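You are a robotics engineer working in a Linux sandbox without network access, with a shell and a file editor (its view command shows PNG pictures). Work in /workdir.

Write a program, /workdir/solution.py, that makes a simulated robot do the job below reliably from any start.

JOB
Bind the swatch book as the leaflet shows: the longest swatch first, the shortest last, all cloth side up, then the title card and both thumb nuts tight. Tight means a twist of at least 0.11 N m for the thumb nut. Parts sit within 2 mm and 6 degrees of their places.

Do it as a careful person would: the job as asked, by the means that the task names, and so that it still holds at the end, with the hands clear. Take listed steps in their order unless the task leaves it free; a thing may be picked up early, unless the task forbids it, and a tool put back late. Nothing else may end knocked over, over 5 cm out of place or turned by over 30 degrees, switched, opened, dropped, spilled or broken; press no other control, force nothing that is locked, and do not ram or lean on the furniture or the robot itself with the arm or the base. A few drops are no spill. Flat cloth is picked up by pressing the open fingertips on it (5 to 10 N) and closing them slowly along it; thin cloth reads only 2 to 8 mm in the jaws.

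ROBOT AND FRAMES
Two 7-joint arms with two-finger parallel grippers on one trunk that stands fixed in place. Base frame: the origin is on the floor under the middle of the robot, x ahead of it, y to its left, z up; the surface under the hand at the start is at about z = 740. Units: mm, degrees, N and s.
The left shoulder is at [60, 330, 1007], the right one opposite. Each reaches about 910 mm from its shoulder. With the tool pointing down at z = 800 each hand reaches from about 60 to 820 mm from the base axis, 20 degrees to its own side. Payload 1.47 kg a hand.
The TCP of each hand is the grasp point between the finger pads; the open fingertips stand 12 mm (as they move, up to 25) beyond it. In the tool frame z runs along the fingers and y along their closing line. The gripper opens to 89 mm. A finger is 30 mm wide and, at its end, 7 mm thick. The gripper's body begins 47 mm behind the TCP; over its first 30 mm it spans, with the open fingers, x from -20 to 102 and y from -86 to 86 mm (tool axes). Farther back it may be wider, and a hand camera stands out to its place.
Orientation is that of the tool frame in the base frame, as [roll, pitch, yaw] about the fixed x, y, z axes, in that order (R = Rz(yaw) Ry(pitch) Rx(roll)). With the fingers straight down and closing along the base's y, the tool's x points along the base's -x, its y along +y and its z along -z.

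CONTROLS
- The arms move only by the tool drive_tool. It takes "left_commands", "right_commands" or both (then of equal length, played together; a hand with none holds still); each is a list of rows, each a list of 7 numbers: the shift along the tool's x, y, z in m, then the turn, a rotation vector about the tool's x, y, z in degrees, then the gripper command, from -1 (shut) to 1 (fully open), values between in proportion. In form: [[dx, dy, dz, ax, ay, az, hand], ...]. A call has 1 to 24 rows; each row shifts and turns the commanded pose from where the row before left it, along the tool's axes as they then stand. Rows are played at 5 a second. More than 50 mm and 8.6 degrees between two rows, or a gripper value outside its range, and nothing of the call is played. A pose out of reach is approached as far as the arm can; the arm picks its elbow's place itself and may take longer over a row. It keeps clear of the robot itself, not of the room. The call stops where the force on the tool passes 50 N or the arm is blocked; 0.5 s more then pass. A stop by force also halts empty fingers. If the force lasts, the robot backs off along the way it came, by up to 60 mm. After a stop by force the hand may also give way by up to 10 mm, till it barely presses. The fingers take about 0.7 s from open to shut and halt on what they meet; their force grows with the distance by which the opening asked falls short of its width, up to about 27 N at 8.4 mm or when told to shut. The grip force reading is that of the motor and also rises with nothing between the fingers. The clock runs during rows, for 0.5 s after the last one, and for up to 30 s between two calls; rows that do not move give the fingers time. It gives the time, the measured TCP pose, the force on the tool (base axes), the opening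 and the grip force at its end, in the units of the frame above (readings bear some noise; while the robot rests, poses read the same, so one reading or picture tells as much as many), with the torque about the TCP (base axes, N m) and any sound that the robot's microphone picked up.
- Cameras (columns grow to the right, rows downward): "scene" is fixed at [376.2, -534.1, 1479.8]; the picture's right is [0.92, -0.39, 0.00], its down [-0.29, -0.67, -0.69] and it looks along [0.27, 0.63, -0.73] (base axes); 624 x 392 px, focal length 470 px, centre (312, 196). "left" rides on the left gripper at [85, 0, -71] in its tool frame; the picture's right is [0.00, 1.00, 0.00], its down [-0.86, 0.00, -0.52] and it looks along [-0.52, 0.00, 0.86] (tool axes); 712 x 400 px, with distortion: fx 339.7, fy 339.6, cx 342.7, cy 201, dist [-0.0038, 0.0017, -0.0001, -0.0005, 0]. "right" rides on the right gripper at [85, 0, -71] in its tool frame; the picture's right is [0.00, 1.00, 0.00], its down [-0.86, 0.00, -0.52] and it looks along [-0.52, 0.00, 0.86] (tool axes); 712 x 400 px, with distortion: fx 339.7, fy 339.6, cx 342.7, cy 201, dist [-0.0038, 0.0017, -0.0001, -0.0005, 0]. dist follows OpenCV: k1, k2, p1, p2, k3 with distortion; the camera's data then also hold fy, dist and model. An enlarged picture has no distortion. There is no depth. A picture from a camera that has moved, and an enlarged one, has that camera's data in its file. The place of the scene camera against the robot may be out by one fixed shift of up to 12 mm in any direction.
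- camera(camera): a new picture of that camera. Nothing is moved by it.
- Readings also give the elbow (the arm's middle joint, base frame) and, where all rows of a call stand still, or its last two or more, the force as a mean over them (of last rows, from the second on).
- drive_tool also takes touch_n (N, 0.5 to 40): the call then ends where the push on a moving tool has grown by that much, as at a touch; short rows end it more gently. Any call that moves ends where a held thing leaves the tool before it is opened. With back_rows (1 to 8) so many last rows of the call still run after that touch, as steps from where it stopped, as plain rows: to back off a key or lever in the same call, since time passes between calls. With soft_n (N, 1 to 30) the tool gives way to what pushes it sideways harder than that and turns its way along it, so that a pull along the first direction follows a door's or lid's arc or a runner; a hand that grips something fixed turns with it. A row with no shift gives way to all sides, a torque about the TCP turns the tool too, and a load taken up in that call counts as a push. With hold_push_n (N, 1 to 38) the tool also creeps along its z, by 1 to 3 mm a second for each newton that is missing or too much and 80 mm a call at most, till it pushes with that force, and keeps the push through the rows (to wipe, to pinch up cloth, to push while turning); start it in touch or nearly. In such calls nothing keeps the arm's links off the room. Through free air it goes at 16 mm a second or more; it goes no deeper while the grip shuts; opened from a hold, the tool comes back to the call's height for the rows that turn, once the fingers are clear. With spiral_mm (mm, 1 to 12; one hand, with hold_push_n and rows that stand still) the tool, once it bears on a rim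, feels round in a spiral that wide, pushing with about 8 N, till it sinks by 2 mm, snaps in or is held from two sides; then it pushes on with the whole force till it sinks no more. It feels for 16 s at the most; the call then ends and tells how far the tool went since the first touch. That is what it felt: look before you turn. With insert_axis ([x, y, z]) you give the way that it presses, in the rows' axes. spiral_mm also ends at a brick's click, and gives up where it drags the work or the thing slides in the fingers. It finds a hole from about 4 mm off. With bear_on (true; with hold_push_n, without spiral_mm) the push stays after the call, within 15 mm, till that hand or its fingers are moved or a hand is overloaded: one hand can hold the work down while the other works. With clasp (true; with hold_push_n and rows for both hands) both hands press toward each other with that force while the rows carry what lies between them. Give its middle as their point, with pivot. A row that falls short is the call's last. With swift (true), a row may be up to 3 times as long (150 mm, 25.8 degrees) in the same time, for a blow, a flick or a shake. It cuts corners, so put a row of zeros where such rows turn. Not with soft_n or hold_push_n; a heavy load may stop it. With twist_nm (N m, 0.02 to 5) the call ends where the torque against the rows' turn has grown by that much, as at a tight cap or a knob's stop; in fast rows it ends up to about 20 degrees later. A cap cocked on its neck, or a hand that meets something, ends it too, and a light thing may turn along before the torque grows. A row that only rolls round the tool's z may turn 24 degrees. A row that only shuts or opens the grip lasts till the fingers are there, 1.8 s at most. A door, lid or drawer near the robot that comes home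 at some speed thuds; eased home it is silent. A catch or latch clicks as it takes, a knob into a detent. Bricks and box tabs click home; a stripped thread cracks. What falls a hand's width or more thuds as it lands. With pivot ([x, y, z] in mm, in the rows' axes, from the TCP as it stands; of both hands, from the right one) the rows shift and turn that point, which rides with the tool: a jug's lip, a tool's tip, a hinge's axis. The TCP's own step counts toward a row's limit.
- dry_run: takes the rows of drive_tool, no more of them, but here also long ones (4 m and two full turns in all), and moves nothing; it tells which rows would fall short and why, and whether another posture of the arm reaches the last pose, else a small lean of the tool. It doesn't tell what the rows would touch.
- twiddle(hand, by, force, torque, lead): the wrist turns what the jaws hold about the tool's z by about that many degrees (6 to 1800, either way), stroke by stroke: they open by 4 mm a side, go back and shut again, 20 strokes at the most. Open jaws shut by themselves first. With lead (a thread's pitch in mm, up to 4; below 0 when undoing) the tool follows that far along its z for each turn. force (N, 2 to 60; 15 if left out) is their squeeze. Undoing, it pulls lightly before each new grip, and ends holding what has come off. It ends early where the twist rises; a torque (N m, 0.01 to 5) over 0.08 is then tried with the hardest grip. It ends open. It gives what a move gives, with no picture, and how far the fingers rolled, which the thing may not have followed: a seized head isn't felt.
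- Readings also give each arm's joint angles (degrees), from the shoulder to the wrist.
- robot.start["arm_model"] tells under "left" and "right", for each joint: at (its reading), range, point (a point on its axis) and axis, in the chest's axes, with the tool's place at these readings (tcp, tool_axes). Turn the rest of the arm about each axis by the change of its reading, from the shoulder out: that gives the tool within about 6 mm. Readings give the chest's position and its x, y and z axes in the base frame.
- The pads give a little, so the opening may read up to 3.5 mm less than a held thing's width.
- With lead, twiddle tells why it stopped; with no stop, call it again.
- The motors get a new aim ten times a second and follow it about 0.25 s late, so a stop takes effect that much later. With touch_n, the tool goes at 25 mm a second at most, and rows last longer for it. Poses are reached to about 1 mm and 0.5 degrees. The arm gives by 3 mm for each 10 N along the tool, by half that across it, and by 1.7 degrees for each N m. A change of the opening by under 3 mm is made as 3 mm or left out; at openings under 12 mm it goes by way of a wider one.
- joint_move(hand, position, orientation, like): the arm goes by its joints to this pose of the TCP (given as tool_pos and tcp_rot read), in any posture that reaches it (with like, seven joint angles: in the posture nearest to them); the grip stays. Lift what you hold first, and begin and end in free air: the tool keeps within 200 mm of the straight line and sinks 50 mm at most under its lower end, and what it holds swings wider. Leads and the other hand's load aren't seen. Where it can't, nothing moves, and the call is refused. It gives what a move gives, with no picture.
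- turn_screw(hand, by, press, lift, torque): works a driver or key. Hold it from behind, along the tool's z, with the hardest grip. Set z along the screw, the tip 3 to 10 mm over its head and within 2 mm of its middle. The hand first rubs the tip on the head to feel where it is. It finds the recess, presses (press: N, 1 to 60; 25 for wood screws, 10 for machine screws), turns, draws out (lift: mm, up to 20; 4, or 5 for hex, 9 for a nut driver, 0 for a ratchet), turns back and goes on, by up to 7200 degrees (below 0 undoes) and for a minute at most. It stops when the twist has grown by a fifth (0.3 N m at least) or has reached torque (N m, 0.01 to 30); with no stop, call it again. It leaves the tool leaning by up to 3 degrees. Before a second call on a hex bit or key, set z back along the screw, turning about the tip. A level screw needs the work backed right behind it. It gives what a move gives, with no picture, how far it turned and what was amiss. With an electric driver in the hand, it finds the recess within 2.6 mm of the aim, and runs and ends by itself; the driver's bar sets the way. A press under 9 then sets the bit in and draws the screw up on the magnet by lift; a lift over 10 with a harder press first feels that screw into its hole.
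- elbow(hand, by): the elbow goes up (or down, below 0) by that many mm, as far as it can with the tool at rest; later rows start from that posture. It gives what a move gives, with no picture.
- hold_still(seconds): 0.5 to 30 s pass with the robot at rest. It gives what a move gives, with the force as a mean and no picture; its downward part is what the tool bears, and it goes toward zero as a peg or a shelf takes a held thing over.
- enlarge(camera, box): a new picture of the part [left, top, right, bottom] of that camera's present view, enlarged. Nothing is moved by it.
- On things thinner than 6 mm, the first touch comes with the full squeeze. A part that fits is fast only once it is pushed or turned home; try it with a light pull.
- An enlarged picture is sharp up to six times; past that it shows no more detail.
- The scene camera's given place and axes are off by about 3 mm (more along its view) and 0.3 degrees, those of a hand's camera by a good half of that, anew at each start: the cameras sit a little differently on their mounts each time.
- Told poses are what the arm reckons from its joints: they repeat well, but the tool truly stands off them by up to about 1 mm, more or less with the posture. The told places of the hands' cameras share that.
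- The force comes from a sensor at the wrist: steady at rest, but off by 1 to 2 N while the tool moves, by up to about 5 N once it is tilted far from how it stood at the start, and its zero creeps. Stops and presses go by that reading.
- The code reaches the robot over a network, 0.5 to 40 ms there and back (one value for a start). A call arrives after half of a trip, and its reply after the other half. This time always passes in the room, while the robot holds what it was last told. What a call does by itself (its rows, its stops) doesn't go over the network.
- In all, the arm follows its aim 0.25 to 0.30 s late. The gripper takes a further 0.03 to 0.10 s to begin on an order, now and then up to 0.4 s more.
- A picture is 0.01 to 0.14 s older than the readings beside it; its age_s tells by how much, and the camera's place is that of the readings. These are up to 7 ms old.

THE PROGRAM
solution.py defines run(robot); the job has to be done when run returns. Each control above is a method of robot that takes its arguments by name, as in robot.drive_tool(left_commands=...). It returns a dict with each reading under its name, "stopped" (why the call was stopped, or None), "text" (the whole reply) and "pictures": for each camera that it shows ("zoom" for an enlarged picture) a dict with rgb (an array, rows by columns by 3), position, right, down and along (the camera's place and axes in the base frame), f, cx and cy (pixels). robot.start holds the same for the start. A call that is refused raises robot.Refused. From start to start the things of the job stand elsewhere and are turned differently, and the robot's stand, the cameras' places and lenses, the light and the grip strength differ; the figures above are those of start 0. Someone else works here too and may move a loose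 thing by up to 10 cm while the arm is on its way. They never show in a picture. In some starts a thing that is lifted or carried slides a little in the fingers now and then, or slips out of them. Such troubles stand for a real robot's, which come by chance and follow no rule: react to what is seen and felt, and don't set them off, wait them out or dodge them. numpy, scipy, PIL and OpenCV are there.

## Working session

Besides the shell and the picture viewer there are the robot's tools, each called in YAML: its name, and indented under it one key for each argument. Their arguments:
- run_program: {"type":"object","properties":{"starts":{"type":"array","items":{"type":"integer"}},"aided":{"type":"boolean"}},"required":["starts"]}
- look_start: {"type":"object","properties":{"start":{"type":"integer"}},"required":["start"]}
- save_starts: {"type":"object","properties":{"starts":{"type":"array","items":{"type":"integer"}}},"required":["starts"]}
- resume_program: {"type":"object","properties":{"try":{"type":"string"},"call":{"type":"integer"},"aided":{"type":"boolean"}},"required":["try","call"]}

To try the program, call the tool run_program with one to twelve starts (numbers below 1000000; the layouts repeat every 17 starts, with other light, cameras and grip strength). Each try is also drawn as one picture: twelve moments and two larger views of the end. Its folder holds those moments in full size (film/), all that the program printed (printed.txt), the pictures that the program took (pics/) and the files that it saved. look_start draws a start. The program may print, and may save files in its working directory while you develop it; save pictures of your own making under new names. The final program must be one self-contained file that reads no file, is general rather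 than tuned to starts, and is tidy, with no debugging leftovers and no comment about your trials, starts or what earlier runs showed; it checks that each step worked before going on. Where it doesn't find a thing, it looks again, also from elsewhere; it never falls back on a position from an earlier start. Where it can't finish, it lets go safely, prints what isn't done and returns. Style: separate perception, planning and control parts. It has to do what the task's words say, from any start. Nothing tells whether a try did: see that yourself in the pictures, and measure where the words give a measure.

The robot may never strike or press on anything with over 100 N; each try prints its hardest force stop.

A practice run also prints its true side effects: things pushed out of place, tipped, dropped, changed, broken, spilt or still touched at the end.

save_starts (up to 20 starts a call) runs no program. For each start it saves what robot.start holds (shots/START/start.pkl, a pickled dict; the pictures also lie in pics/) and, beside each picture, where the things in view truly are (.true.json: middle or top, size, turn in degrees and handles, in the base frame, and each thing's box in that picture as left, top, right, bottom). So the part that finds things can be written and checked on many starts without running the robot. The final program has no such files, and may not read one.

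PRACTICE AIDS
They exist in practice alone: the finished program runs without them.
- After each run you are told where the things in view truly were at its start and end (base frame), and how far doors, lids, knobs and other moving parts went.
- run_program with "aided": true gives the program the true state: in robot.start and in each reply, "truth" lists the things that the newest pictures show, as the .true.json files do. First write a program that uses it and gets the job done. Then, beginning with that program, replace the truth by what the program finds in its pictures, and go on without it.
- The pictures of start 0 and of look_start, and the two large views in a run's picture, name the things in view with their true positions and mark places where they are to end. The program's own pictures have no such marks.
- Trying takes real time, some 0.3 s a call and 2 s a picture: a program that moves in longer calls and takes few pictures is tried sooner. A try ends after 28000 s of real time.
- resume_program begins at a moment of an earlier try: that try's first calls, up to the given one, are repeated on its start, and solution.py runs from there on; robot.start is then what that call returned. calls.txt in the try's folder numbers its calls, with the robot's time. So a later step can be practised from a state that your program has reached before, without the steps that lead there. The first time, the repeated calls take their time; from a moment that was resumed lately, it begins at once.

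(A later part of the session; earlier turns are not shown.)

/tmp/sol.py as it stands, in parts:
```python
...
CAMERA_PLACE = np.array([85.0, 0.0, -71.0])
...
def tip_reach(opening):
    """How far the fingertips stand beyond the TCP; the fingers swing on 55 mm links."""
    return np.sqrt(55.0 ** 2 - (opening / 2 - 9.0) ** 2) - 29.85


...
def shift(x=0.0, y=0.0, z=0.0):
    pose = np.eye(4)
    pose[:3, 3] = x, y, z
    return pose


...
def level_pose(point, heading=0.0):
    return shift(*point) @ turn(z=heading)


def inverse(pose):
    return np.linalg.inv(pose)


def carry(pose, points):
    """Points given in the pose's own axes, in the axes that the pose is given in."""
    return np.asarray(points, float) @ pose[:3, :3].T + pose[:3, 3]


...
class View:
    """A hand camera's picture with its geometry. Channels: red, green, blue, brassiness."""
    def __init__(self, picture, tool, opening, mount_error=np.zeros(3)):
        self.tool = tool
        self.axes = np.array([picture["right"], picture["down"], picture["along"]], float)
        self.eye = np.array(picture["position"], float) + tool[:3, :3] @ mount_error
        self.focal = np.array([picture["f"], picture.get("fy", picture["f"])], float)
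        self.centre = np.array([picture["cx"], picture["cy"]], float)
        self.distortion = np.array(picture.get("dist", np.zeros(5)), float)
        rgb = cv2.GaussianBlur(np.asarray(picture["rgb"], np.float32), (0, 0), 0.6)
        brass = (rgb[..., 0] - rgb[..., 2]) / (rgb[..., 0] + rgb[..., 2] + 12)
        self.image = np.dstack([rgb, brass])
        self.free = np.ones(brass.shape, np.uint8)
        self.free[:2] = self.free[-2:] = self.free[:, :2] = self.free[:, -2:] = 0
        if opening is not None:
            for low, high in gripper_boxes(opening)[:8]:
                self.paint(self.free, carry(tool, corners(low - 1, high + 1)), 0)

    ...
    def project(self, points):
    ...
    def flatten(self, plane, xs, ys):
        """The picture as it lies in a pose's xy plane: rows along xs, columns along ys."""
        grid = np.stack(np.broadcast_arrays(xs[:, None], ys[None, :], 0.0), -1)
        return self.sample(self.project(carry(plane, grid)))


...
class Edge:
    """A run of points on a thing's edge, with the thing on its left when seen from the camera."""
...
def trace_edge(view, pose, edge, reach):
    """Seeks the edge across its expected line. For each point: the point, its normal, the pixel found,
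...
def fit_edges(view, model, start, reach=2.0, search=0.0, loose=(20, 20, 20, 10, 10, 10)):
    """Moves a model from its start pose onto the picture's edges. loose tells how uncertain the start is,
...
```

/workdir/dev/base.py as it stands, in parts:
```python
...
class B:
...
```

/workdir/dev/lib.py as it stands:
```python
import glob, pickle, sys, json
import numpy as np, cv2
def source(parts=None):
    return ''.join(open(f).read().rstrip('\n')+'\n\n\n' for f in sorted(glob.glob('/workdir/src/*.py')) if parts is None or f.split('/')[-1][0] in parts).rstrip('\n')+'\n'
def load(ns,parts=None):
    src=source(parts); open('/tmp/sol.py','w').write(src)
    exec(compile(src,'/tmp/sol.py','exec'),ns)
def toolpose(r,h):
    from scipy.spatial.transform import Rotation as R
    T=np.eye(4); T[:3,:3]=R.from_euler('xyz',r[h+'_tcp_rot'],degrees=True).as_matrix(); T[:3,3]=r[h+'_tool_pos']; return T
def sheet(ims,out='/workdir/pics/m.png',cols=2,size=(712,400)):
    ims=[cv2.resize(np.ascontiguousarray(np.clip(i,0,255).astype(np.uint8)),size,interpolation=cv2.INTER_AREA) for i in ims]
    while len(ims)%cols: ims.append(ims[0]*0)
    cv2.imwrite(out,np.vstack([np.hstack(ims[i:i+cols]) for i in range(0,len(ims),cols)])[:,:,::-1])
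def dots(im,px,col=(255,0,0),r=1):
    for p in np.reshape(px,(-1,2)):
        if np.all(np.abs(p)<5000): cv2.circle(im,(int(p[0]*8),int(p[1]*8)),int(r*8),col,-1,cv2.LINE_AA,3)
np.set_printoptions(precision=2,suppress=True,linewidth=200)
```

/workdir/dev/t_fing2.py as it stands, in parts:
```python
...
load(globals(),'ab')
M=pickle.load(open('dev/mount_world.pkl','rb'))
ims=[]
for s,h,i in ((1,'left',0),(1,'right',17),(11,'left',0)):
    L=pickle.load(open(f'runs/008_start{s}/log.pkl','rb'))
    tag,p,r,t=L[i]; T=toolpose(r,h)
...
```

View /workdir/pics/m.png

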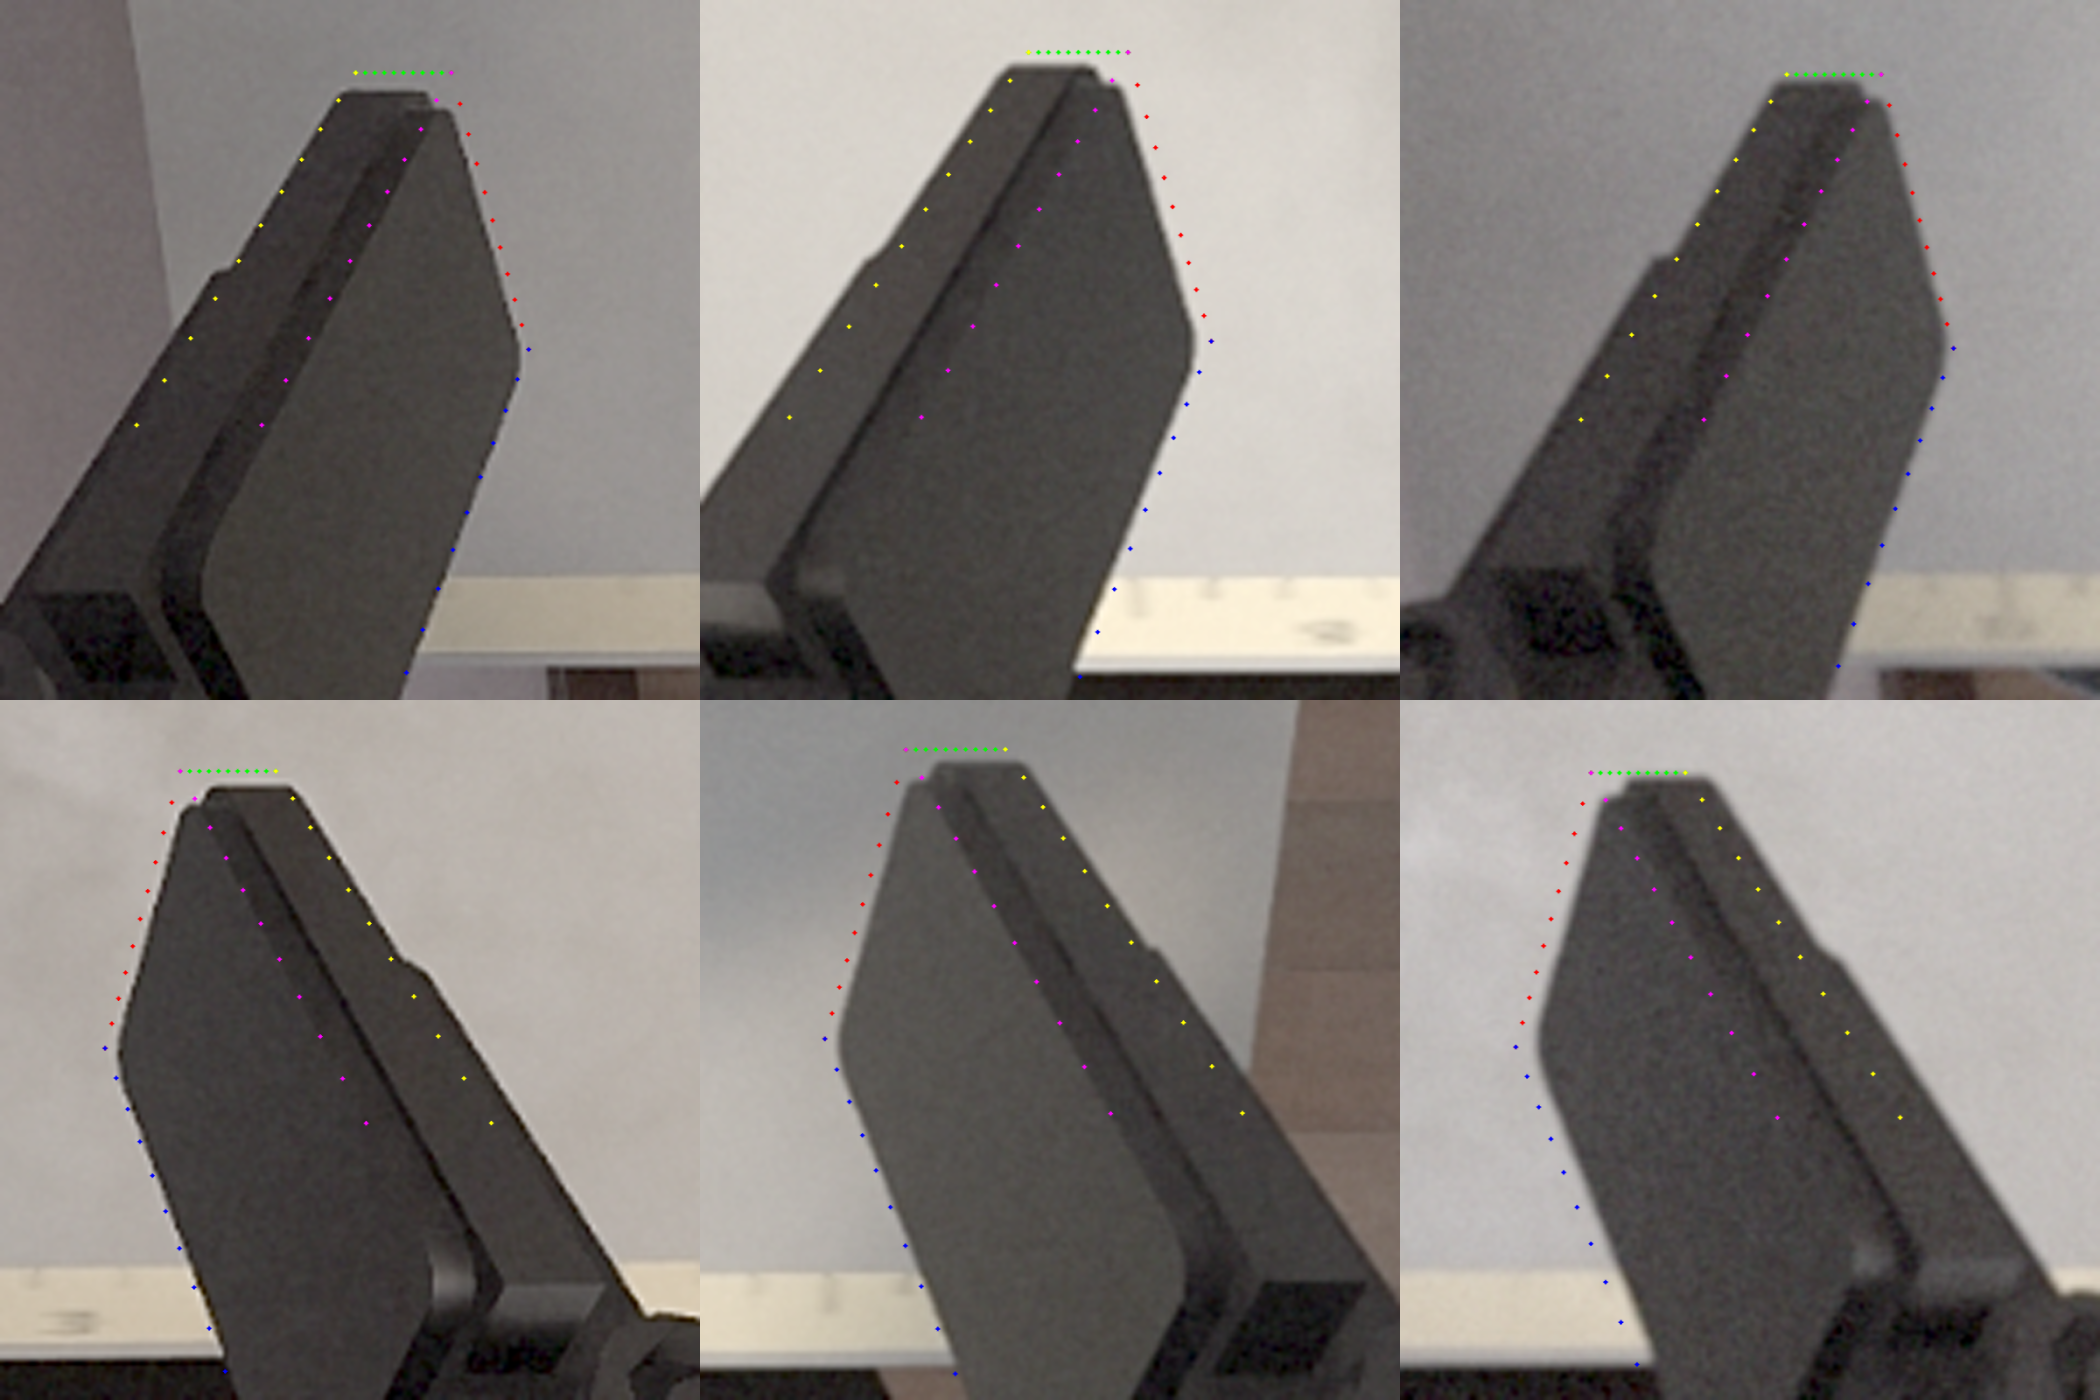

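```bash
cd /workdir && cat > dev/t_fing3.py <<'EOF'
import sys; sys.path.insert(0,'dev')
from lib import *
from scipy.optimize import least_squares
load(globals(),'ab')
M=pickle.load(open('dev/mount_world.pkl','rb'))
def lines(g,w):
    e=tip_reach(w); h=w/2
    # left finger in picture is y<0; order: thing on the left as seen
    S=[((-15+g[0],h+g[5],e-16),(-15+g[0],h+g[5],e-4)),((-12,h+g[5],e+g[1]),(11,h+g[5],e+g[6])),((15,h+3,e+g[2]),(15,h+6,e+g[2])),((15,h+7+g[3],e-3),(15,h+7+g[7],e-13)),((15,h+9+g[4],e-19),(15,h+9+g[8],e-32))]
    E=[]
    for a,b in S:
        n=8 if a[1]==b[1] or a[2]!=b[2] else 6
        P=np.linspace(a,b,n)
        E+=[Edge(P*[1,-1,1],'darker'),Edge(P[::-1],'darker')]
    return E
g0=np.array([.7,-.7,-.7,.3,0,0,-.7,.3,0])
obs=[]
for (s,h),m in M.items():
    L=pickle.load(open(f'runs/008_start{s}/log.pkl','rb'))
    tolds=[]
    for tag,p,r,t in L:
        if tag=='cal '+h:
            T=toolpose(r,h); tolds.append(T[:3,:3].T@(np.array(p['position'])-T[:3,3]))
    for tag,p,r,t in L:
        if tag!='survey '+h: continue
        T=toolpose(r,h); v=View(p,T,None); v.eye=carry(T,CAMERA_PLACE)
        f=fit_edges(v,lambda a,b:lines(g0,r[h+'_width']),T,1.5,4,(5,5,5,.1,.1,.1))
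        tr=[trace_edge(v,f.pose,e,3) for e in lines(g0,r[h+'_width'])]
        obs.append((s,h,v,tr,r[h+'_width']))
        print(s,h,r[h+'_width'],-(inverse(T)@f.pose)[:3,3],round(f.support,2),'world',m[:3],np.mean(tolds,0))
keys=list(M)
def res(x):
    g=x[:9]; R=[]
    for s,h,v,tr,w in obs:
        k=keys.index((s,h)); m=x[9+3*k:12+3*k]; pose=v.tool@shift(*-m)
        for e,(pts,n,found,st,face,wt) in zip(lines(g,88.9),tr):
            ok=np.nan_to_num(st)>0.15
            R.append((((found-v.project(carry(pose,e.points)))*n).sum(1))[ok]/1.0)
    for k,key in enumerate(keys):
        R.append((x[9+3*k:12+3*k]-M[key][:3]-[0,0,0.5])/[.2,.2,.6])
    return np.concatenate(R+[(g-g0)/0.5])
sol=least_squares(res,np.r_[g0,np.concatenate([M[k][:3] for k in keys])],loss='soft_l1'); x=sol.x
print(x[:9],np.std(res(x)))
for k,key in enumerate(keys): print(key,x[9+3*k:12+3*k],M[key],x[9+3*k:12+3*k]-M[key][:3])
EOF
time python3 dev/t_fing3.py
```

```text
1 left 88.9 [1.7  0.34 0.07] 0.72 world [ 1.6   0.03 -1.06] [ 85.02   0.11 -70.35]
1 left 88.9 [ 1.63  0.22 -0.01] 0.79 world [ 1.6   0.03 -1.06] [ 85.02   0.11 -70.35]
1 left 88.9 [1.71 0.09 0.05] 0.79 world [ 1.6   0.03 -1.06] [ 85.02   0.11 -70.35]
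1 left 88.9 [1.61 0.15 0.12] 0.74 world [ 1.6   0.03 -1.06] [ 85.02   0.11 -70.35]
1 left 88.9 [1.75 0.1  0.03] 0.79 world [ 1.6   0.03 -1.06] [ 85.02   0.11 -70.35]
1 left 88.9 [1.76 0.18 0.14] 0.79 world [ 1.6   0.03 -1.06] [ 85.02   0.11 -70.35]
1 right 88.9 [ 0.37  2.5  -0.91] 0.42 world [-3.24  0.36  1.37] [ 85.16  -0.04 -70.62]
1 right 88.9 [-3.13  0.34  0.09] 0.33 world [-3.24  0.36  1.37] [ 85.16  -0.04 -70.62]
1 right 88.9 [ 0.31  2.5  -0.99] 0.42 world [-3.24  0.36  1.37] [ 85.16  -0.04 -70.62]
1 right 88.9 [-3.38  0.13  0.15] 0.37 world [-3.24  0.36  1.37] [ 85.16  -0.04 -70.62]
1 right 88.9 [ 0.27  2.54 -1.06] 0.46 world [-3.24  0.36  1.37] [ 85.16  -0.04 -70.62]
1 right 88.9 [ 0.34  2.41 -0.91] 0.42 world [-3.24  0.36  1.37] [ 85.16  -0.04 -70.62]
2 left 88.8 [-0.84 -0.63 -1.39] 0.58 world [-0.66 -0.63 -2.58] [ 85.14  -0.23 -70.39]
2 left 88.8 [-0.71 -0.65 -1.31] 0.66 world [-0.66 -0.63 -2.58] [ 85.14  -0.23 -70.39]
2 left 88.8 [-0.81 -0.69 -1.47] 0.68 world [-0.66 -0.63 -2.58] [ 85.14  -0.23 -70.39]
2 left 88.8 [-0.85 -0.62 -1.33] 0.68 world [-0.66 -0.63 -2.58] [ 85.14  -0.23 -70.39]
2 left 88.8 [-0.63 -0.66 -1.3 ] 0.68 world [-0.66 -0.63 -2.58] [ 85.14  -0.23 -70.39]
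2 left 88.8 [-0.8  -0.78 -1.37] 0.58 world [-0.66 -0.63 -2.58] [ 85.14  -0.23 -70.39]
2 right 88.8 [-0.22 -0.12  2.51] 0.58 world [-0.29 -0.24  1.27] [ 84.94  -0.01 -70.51]
2 right 88.8 [-0.16 -0.27  2.45] 0.68 world [-0.29 -0.24  1.27] [ 84.94  -0.01 -70.51]
2 right 88.8 [-0.29 -0.34  2.43] 0.61 world [-0.29 -0.24  1.27] [ 84.94  -0.01 -70.51]
2 right 88.8 [-0.1  -0.28  2.5 ] 0.68 world [-0.29 -0.24  1.27] [ 84.94  -0.01 -70.51]
2 right 88.8 [ 0.03 -0.28  2.53] 0.79 world [-0.29 -0.24  1.27] [ 84.94  -0.01 -70.51]
2 right 88.8 [-0.17 -0.31  2.56] 0.58 world [-0.29 -0.24  1.27] [ 84.94  -0.01 -70.51]
7 left 88.7 [1.01 0.78 0.5 ] 0.68 world [ 1.06  0.71 -0.81] [ 85.02   0.24 -70.37]
7 left 88.7 [0.97 0.58 0.41] 0.72 world [ 1.06  0.71 -0.81] [ 85.02   0.24 -70.37]
7 left 88.7 [0.97 0.67 0.36] 0.68 world [ 1.06  0.71 -0.81] [ 85.02   0.24 -70.37]
7 left 88.7 [1.16 0.54 0.49] 0.8 world [ 1.06  0.71 -0.81] [ 85.02   0.24 -70.37]
7 left 88.7 [1.04 0.6  0.45] 0.79 world [ 1.06  0.71 -0.81] [ 85.02   0.24 -70.37]
7 left 88.7 [0.95 0.57 0.43] 0.66 world [ 1.06  0.71 -0.81] [ 85.02   0.24 -70.37]
7 right 88.7 [ 0.85 -2.41  0.14] 0.79 world [ 1.18 -2.55 -1.56] [ 85.11  -0.08 -70.56]
7 right 88.7 [ 0.92 -2.44  0.08] 0.68 world [ 1.18 -2.55 -1.56] [ 85.11  -0.08 -70.56]
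7 right 88.7 [ 0.9  -2.41  0.09] 0.72 world [ 1.18 -2.55 -1.56] [ 85.11  -0.08 -70.56]
7 right 88.7 [ 1.13 -2.37  0.18] 0.78 world [ 1.18 -2.55 -1.56] [ 85.11  -0.08 -70.56]
7 right 88.7 [ 1.05 -2.49  0.29] 0.68 world [ 1.18 -2.55 -1.56] [ 85.11  -0.08 -70.56]
7 right 88.7 [ 0.89 -2.52  0.22] 0.71 world [ 1.18 -2.55 -1.56] [ 85.11  -0.08 -70.56]
11 left 88.8 [ 1.3  -1.6  -1.16] 0.79 world [ 1.66 -1.85 -2.39] [ 85.14   0.06 -70.51]
11 left 88.8 [ 1.32 -1.81 -1.15] 0.76 world [ 1.66 -1.85 -2.39] [ 85.14   0.06 -70.51]
11 left 88.8 [ 1.52 -1.75 -1.22] 0.76 world [ 1.66 -1.85 -2.39] [ 85.14   0.06 -70.51]
11 left 88.8 [ 1.63 -1.73 -1.22] 0.72 world [ 1.66 -1.85 -2.39] [ 85.14   0.06 -70.51]
11 left 88.8 [ 1.46 -1.7  -1.21] 0.76 world [ 1.66 -1.85 -2.39] [ 85.14   0.06 -70.51]
11 left 88.8 [ 1.4  -1.61 -1.06] 0.79 world [ 1.66 -1.85 -2.39] [ 85.14   0.06 -70.51]
11 right 88.8 [1.06 1.32 1.17] 0.86 world [1.2  1.07 0.55] [ 85.05  -0.05 -70.63]
11 right 88.8 [1.14 1.38 1.05] 0.67 world [1.2  1.07 0.55] [ 85.05  -0.05 -70.63]
11 right 88.8 [1.15 1.35 0.98] 0.72 world [1.2  1.07 0.55] [ 85.05  -0.05 -70.63]
11 right 88.8 [1.16 1.3  1.03] 0.75 world [1.2  1.07 0.55] [ 85.05  -0.05 -70.63]
11 right 88.8 [1.2  1.31 1.09] 0.7 world [1.2  1.07 0.55] [ 85.05  -0.05 -70.63]
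11 right 88.8 [1.03 1.37 1.12] 0.76 world [1.2  1.07 0.55] [ 85.05  -0.05 -70.63]
[ 0.66 -1.34 -1.28  0.77 -0.36 -0.01 -1.31  0.77 -0.3 ] 1.4229442862697015
(1, 'left') [ 1.54  0.11 -0.44] [ 1.6   0.03 -1.06 -0.11 -0.03  0.03] [-0.06  0.08  0.62]
(1, 'right') [-2.74  0.47  2.04] [-3.24  0.36  1.37  0.02  0.13  0.03] [0.49 0.1  0.67]
(2, 'left') [-0.7  -0.73 -2.11] [-0.66 -0.63 -2.58 -0.01 -0.05  0.09] [-0.04 -0.11  0.47]
(2, 'right') [-0.11 -0.23  1.79] [-0.29 -0.24  1.27  0.02  0.15  0.05] [0.18 0.01 0.52]
(7, 'left') [ 1.03  0.6  -0.35] [ 1.06  0.71 -0.81  0.09  0.01 -0.02] [-0.03 -0.11  0.47]
(7, 'right') [ 1.06 -2.41 -0.67] [ 1.18 -2.55 -1.56 -0.21  0.05  0.07] [-0.12  0.13  0.89]
(11, 'left') [ 1.62 -1.69 -1.99] [ 1.66 -1.85 -2.39 -0.1   0.03  0.02] [-0.04  0.17  0.4 ]
(11, 'right') [1.18 1.32 0.37] [ 1.2   1.07  0.55 -0.03  0.08 -0.09] [-0.02  0.25 -0.19]
real	0m9.230s
user	0m9.805s
sys	0m0.357s
```

```bash
cd /workdir && python3 - <<'EOF'
import sys; sys.path.insert(0,'dev')
from lib import *
A=pickle.load(open('runs/005_start0/log.pkl','rb')); B=pickle.load(open('runs/007_start0/log.pkl','rb')); C=pickle.load(open('runs/008_start7/log.pkl','rb'))
for i,l in enumerate(A): print(i,l[0],l[2]['left_tool_pos'],l[2]['left_tcp_rot'],l[1]['f'])
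for i,l in enumerate(B): print(i,l[0],l[2]['left_tool_pos'],l[2]['left_tcp_rot'],l[1]['f'])
sheet([l[1]['rgb'] for l in A[-8:]]+[B[19][1]['rgb']]+[C[i][1]['rgb'] for i in (13,14,15)],cols=3)
for s in range(17):
    T={t['name']:t for t in json.load(open(glob.glob(f'shots/{s}/pics/*scene*.true.json')[0]))['things']}
    b=np.array(T['book back']['centre'])+[31,0,0]
    print(s,b[:2],[(n,(np.array(t['centre'])-[b[0],b[1],0]).tolist()) for n,t in T.items() if 'swatch' not in n and n not in('book back',) and 'title' not in n])
EOF
```

```text
0 book [676.3, 133.6, 819.7] [-180.0, -30.0, -0.1] 339.7
1 posts [676.3, 133.6, 819.7] [-180.0, -30.0, -0.1] 1163.3
2 book [649.9, 134.3, 819.8] [-180.0, -30.0, -0.1] 339.7
3 posts [649.9, 134.3, 819.8] [-180.0, -30.0, -0.1] 1172.7
4 book [705.3, 133.5, 819.5] [-180.0, -30.0, -0.1] 339.7
5 posts [705.3, 133.5, 819.5] [-180.0, -30.0, -0.1] 1163.3
6 book [714.7, 134.5, 830.4] [179.8, 0.0, 0.3] 339.7
7 posts [714.7, 134.5, 830.4] [179.8, 0.0, 0.3] 1194.6
8 book [660.3, 133.5, 829.8] [179.8, -0.1, -0.2] 339.7
9 posts [660.3, 133.5, 829.8] [179.8, -0.1, -0.2] 969.5
10 book [676.5, 169.7, 820.3] [-179.6, -29.8, 0.0] 339.7
11 posts [676.5, 169.7, 820.3] [-179.6, -29.8, 0.0] 1172.7
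12 book [677.0, 99.8, 820.5] [179.7, -30.0, 0.1] 339.7
13 posts [677.0, 99.8, 820.5] [179.7, -30.0, 0.1] 1173.6
14 cream [672.1, 244.7, 789.7] [-179.7, -30.3, -0.2] 339.7
15 creamz [672.1, 244.7, 789.7] [-179.7, -30.3, -0.2] 1054.5
16 cream [671.3, 243.9, 830.1] [179.7, -30.0, 0.1] 339.7
17 creamz [671.3, 243.9, 830.1] [179.7, -30.0, 0.1] 1377.6
18 cream [650.1, 244.3, 790.3] [180.0, -29.7, 0.0] 339.7
19 creamz [650.1, 244.3, 790.3] [180.0, -29.7, 0.0] 1045.5
20 title [720.8, 23.0, 830.6] [179.7, -29.7, 0.2] 339.7
21 titlez [720.8, 23.0, 830.6] [179.7, -29.7, 0.2] 943.8
22 title [719.9, 23.9, 789.6] [-179.9, -30.2, 0.0] 339.7
23 titlez [719.9, 23.9, 789.6] [-179.9, -30.2, 0.0] 728.9
24 nut [719.9, 23.9, 789.6] [-179.9, -30.2, 0.0] 1954.5
0 survey [450.6, 500.6, 979.7] [-179.9, -20.0, -0.1] 339.7
1 survey [620.3, 499.8, 979.6] [-179.8, -20.0, -0.1] 339.7
2 survey [620.3, 229.6, 979.4] [-179.8, -20.0, -0.1] 339.7
3 survey [449.9, 230.4, 979.5] [-179.8, -20.1, -0.1] 339.7
4 survey [350.3, 480.2, 1000.0] [-179.9, 0.1, -0.1] 339.7
5 survey [350.4, 479.8, 1000.1] [-179.9, 0.1, -0.1] 339.7
6 survey [350.4, 479.8, 1000.0] [-179.9, 0.1, -0.1] 339.7
7 survey [350.3, 479.9, 1000.0] [-179.9, 0.1, -0.1] 339.7
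8 red [671.0, -66.7, 847.8] [-179.9, -20.2, 1.9] 339.7
9 gripped [671.0, -65.9, 778.5] [-179.9, -20.0, 1.9] 339.7
10 lifted [670.9, -66.1, 823.7] [-179.9, -20.0, 1.9] 339.7
11 liftedz [670.9, -66.1, 823.7] [-179.9, -20.0, 1.9] 899.3
12 scene [670.9, -66.1, 823.7] [-179.9, -20.0, 1.9] 1083.1
13 hover [641.9, 133.9, 823.3] [180.0, -20.0, -0.2] 339.7
14 hoverz [641.9, 133.9, 823.3] [180.0, -20.0, -0.2] 950.0
15 over [666.9, 134.4, 814.6] [-180.0, -20.1, -0.2] 899.3
16 down [667.1, 134.4, 810.3] [-180.0, -20.0, -0.2] 864.8
17 placed [667.0, 134.7, 835.5] [-180.0, -20.0, -0.2] 339.7
18 down [667.0, 134.7, 835.5] [-180.0, -20.0, -0.2] 1030.1
19 riser [600.3, -67.9, 879.4] [-179.9, -20.1, -0.2] 339.7
0 [659. 134.] [('thumb nut', [106.0, -156.0, 756.0])]
1 [609. 134.] [('thumb nut', [107.0, -194.0, 756.0])]
2 [609. 134.] [('thumb nut', [-22.0, -429.0, 756.0])]
3 [609. 184.] [('thumb nut', [121.0, -325.0, 756.0])]
4 [609. 184.] [('thumb nut', [58.0, -477.0, 747.0])]
5 [609. 284.] [('thumb nut', [-159.0, -116.0, 756.0])]
6 [609.  84.] [('thumb nut', [133.0, -347.0, 756.0])]
7 [659. 184.] [('thumb nut', [110.0, -270.0, 756.0])]
8 [609. 184.] [('thumb nut', [-40.0, -478.0, 747.0])]
9 [709. 234.] [('thumb nut', [101.0, -374.0, 756.0])]
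10 [609. 184.] [('thumb nut', [156.0, -344.0, 756.0])]
11 [609. 184.] [('thumb nut', [208.0, -331.0, 747.0])]
12 [609. 134.] [('thumb nut', [116.0, -274.0, 756.0])]
13 [609. 184.] [('thumb nut', [242.0, -288.0, 747.0])]
14 [659. 284.] [('thumb nut', [-9.0, -458.0, 747.0])]
15 [659. 184.] [('thumb nut', [58.0, -468.0, 747.0])]
16 [609. 184.] [('thumb nut', [57.0, -409.0, 756.0])]
```

View /workdir/pics/m.png

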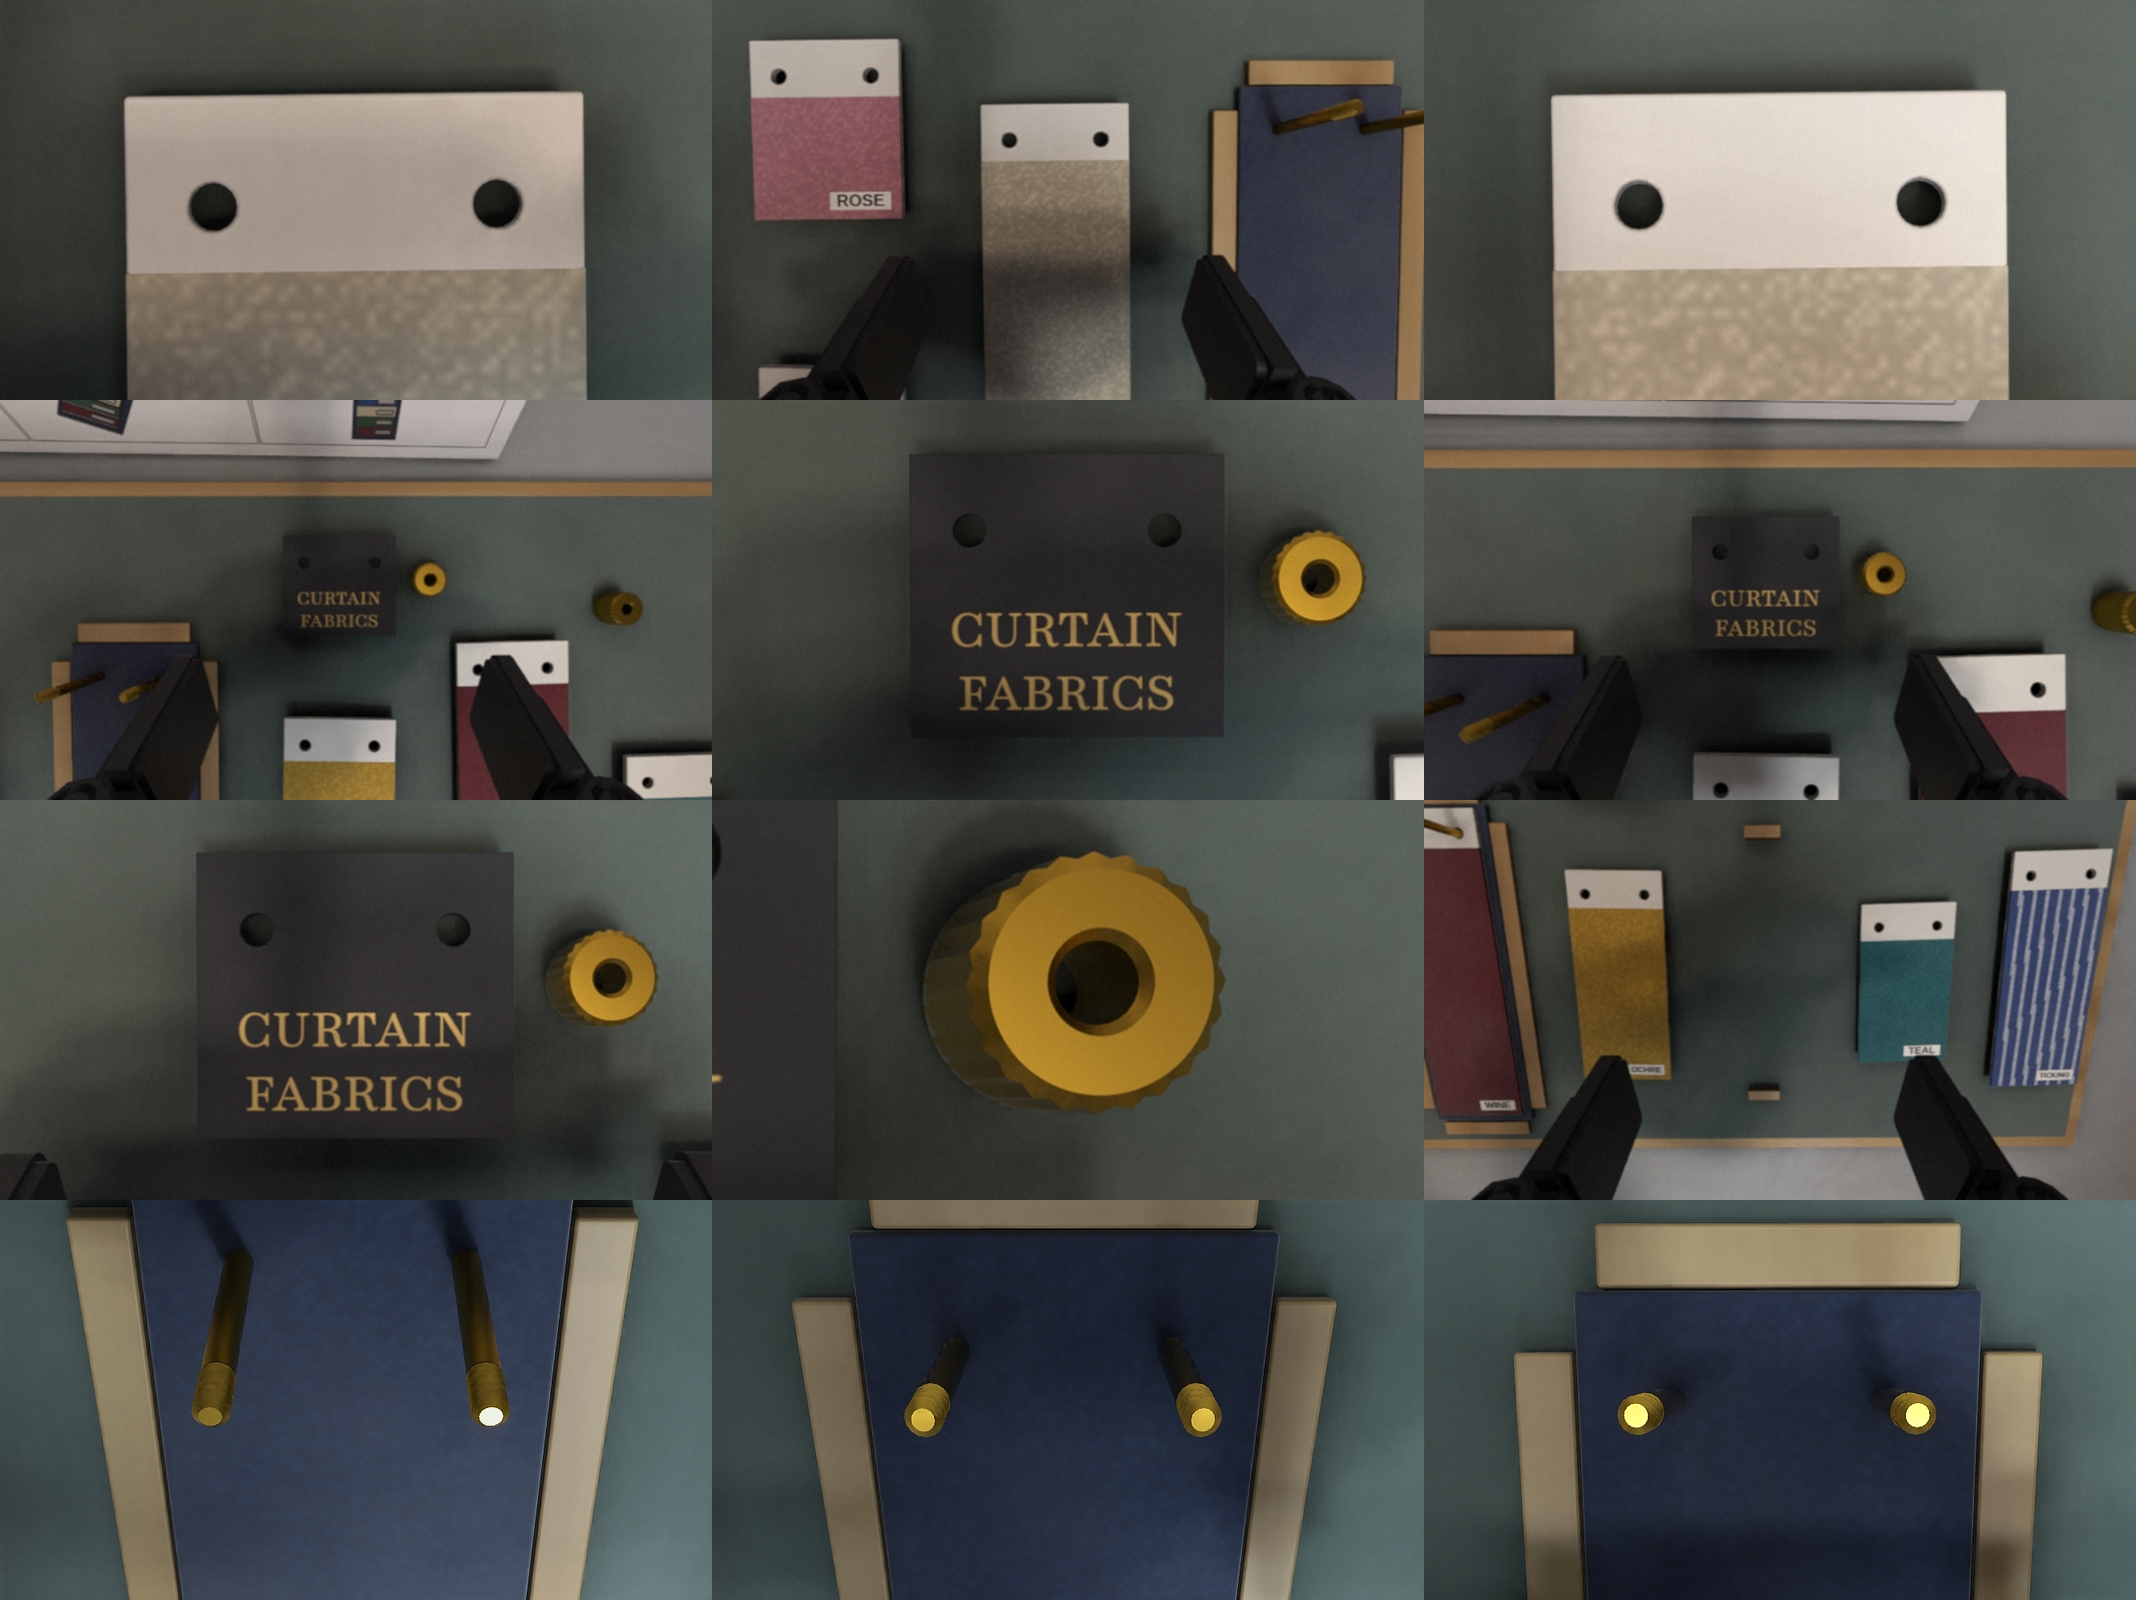

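```bash
cd /workdir && python3 - <<'EOF'
import sys; sys.path.insert(0,'dev')
from lib import *
load(globals(),'ab')
M=pickle.load(open('dev/mount_world.pkl','rb'))
A=pickle.load(open('runs/005_start0/log.pkl','rb')); B=pickle.load(open('runs/007_start0/log.pkl','rb')); C=pickle.load(open('runs/008_start7/log.pkl','rb'))
def flat(l,h,m,plane,xr,yr,res,grid):
    v=View(l[1],toolpose(l[2],h),None,m)
    xs=np.arange(xr[1],xr[0],-res); ys=np.arange(yr[1],yr[0],-res)
    im=np.ascontiguousarray(np.clip((v.flatten(plane,xs,ys)[0][...,:3]/255)**.7*255,0,255).astype(np.uint8))
    for x in np.arange(np.ceil(xr[0]/grid)*grid,xr[1],grid):
        r=int(round((xr[1]-x)/res)); im[r:r+1,::4]=(255,0,0); cv2.putText(im,str(int(x)),(0,r),0,.35,(255,255,0))
    for y in np.arange(np.ceil(yr[0]/grid)*grid,yr[1],grid):
        c=int(round((yr[1]-y)/res)); im[::4,c:c+1]=(255,0,0); cv2.putText(im,str(int(y)),(c,10),0,.35,(255,255,0))
    return im
ims=[flat(C[4],'left',M[7,'left'][:3],level_pose((715,184,754)),(-230,50),(-140,140),.4,20),
     flat(C[15],'left',M[7,'left'][:3],level_pose((715,184,753)),(-50,50),(-50,50),1/7,10),
     flat(B[19],'left',np.zeros(3),level_pose((634+85,-65,757),2),(-230,50),(-140,140),.4,20),
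     flat(A[23],'left',np.zeros(3),level_pose((762+12,24,760)),(-50,50),(-70,30),1/7,10),
     flat(C[20],'right',M[7,'right'][:3],level_pose((659,184,740)),(-100,400),(-400,100),1/1.4,50),
     flat(C[3],'left',M[7,'left'][:3],level_pose((659,184,740)),(-100,400),(-150,350),1/1.4,50),
]
sheet(ims,cols=3,size=(700,700))
EOF
```

```text
(no output)
```

View /workdir/pics/m.png

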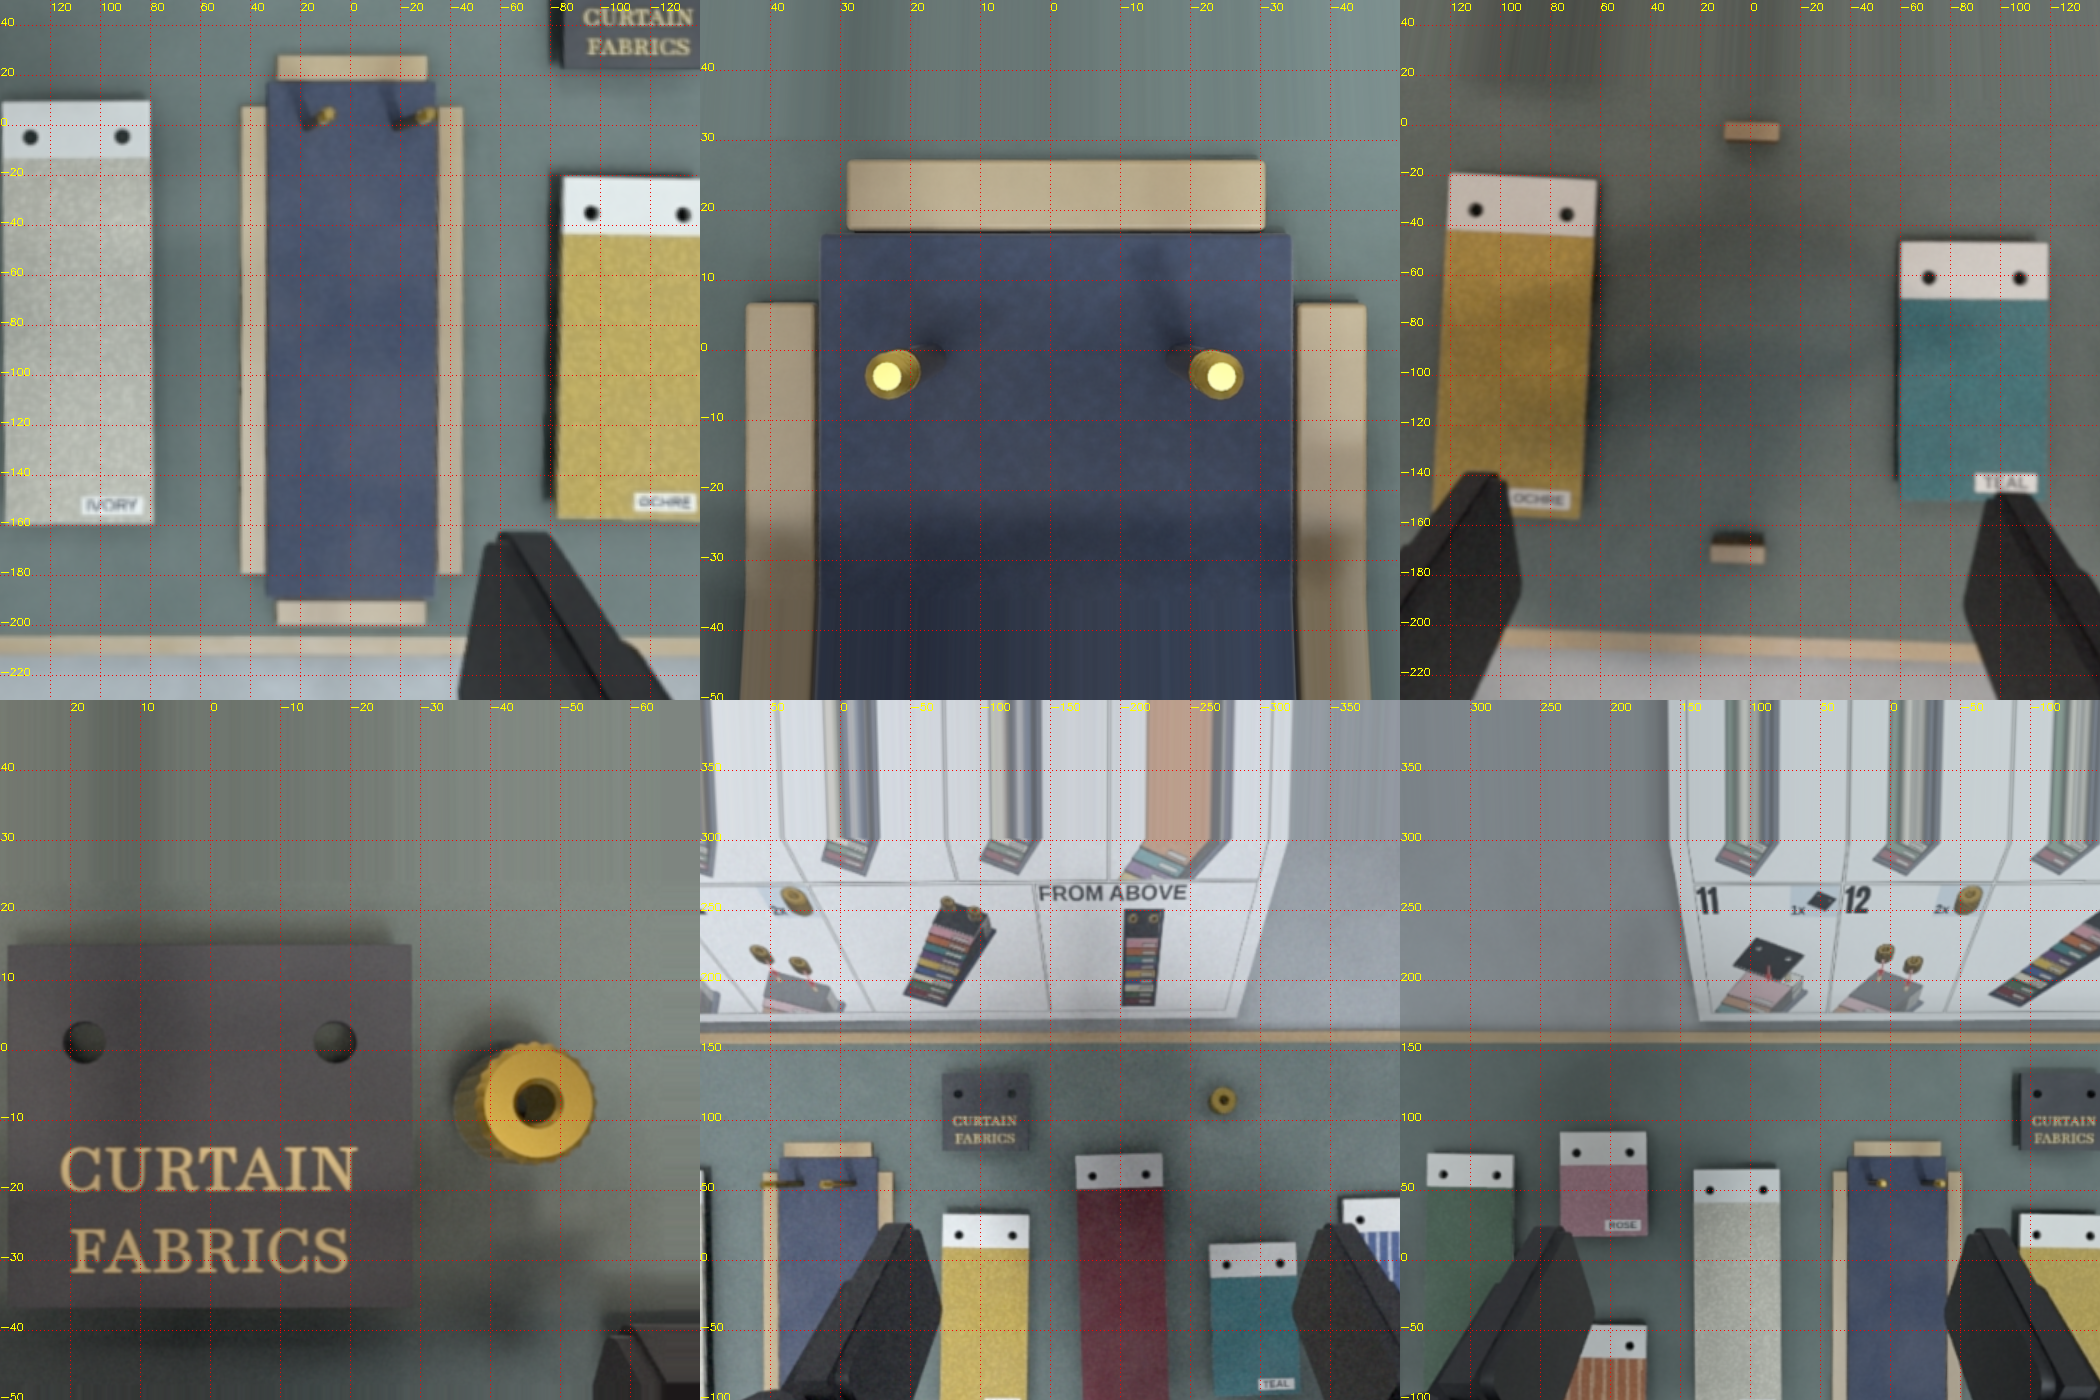

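```bash
cd /workdir && python3 - <<'EOF'
import sys; sys.path.insert(0,'dev')
from lib import *
ims=[]
for s in (11,13):
    st=pickle.load(open(f'shots/{s}/start.pkl','rb')); ims.append(st['pictures']['scene']['rgb'])
C=pickle.load(open('runs/008_start11/log.pkl','rb'))
ims+= [C[19][1]['rgb'],C[20][1]['rgb']]
sheet(ims,cols=2,size=(1000,600))
for s in range(17):
    T=json.load(open(glob.glob(f'shots/{s}/pics/*scene*.true.json')[0]))['things']
    b=np.array([t for t in T if t['name']=='book back'][0]['centre'])+[31,0,0]
    print(s,b[:2],[((np.array(t['centre'])-[b[0],b[1],0]).tolist()) for t in T if 'nut' in t['name']], set(t['name'] for t in T if 'swatch' not in t['name']))
EOF
```

```text
0 [659. 134.] [[91.0, -257.0, 756.0], [106.0, -156.0, 756.0]] {'thumb nut', 'title card', 'book back'}
1 [609. 134.] [[191.0, -306.0, 747.0], [107.0, -194.0, 756.0]] {'thumb nut', 'title card', 'book back'}
2 [609. 134.] [[60.0, -423.0, 756.0], [-22.0, -429.0, 756.0]] {'thumb nut', 'title card', 'book back'}
3 [609. 184.] [[100.0, -7.0, 756.0], [121.0, -325.0, 756.0]] {'thumb nut', 'title card', 'book back'}
4 [609. 184.] [[44.0, -302.0, 756.0], [58.0, -477.0, 747.0]] {'thumb nut', 'title card', 'book back'}
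5 [609. 284.] [[56.0, -301.0, 756.0], [-159.0, -116.0, 756.0]] {'thumb nut', 'title card', 'book back'}
6 [609.  84.] [[55.0, -413.0, 756.0], [133.0, -347.0, 756.0]] {'thumb nut', 'title card', 'book back'}
7 [659. 184.] [[-179.0, -164.0, 748.0], [110.0, -270.0, 756.0]] {'thumb nut', 'title card', 'book back'}
8 [609. 184.] [[-134.0, -470.0, 747.0], [-40.0, -478.0, 747.0]] {'thumb nut', 'title card', 'book back'}
9 [709. 234.] [[-130.0, -517.0, 747.0], [101.0, -374.0, 756.0]] {'thumb nut', 'title card', 'book back'}
10 [609. 184.] [[30.0, -304.0, 756.0], [156.0, -344.0, 756.0]] {'thumb nut', 'title card', 'book back'}
11 [609. 184.] [[138.0, -325.0, 756.0], [208.0, -331.0, 747.0]] {'thumb nut', 'title card', 'book back'}
12 [609. 134.] [[-151.0, -312.0, 756.0], [116.0, -274.0, 756.0]] {'thumb nut', 'title card', 'book back'}
13 [609. 184.] [[-25.0, -507.0, 747.0], [242.0, -288.0, 747.0]] {'thumb nut', 'title card', 'book back'}
14 [659. 284.] [[137.0, -333.0, 756.0], [-9.0, -458.0, 747.0]] {'thumb nut', 'title card', 'book back'}
15 [659. 184.] [[194.0, -285.0, 747.0], [58.0, -468.0, 747.0]] {'thumb nut', 'title card', 'book back'}
16 [609. 184.] [[-152.0, -144.0, 756.0], [57.0, -409.0, 756.0]] {'thumb nut', 'title card', 'book back'}
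```

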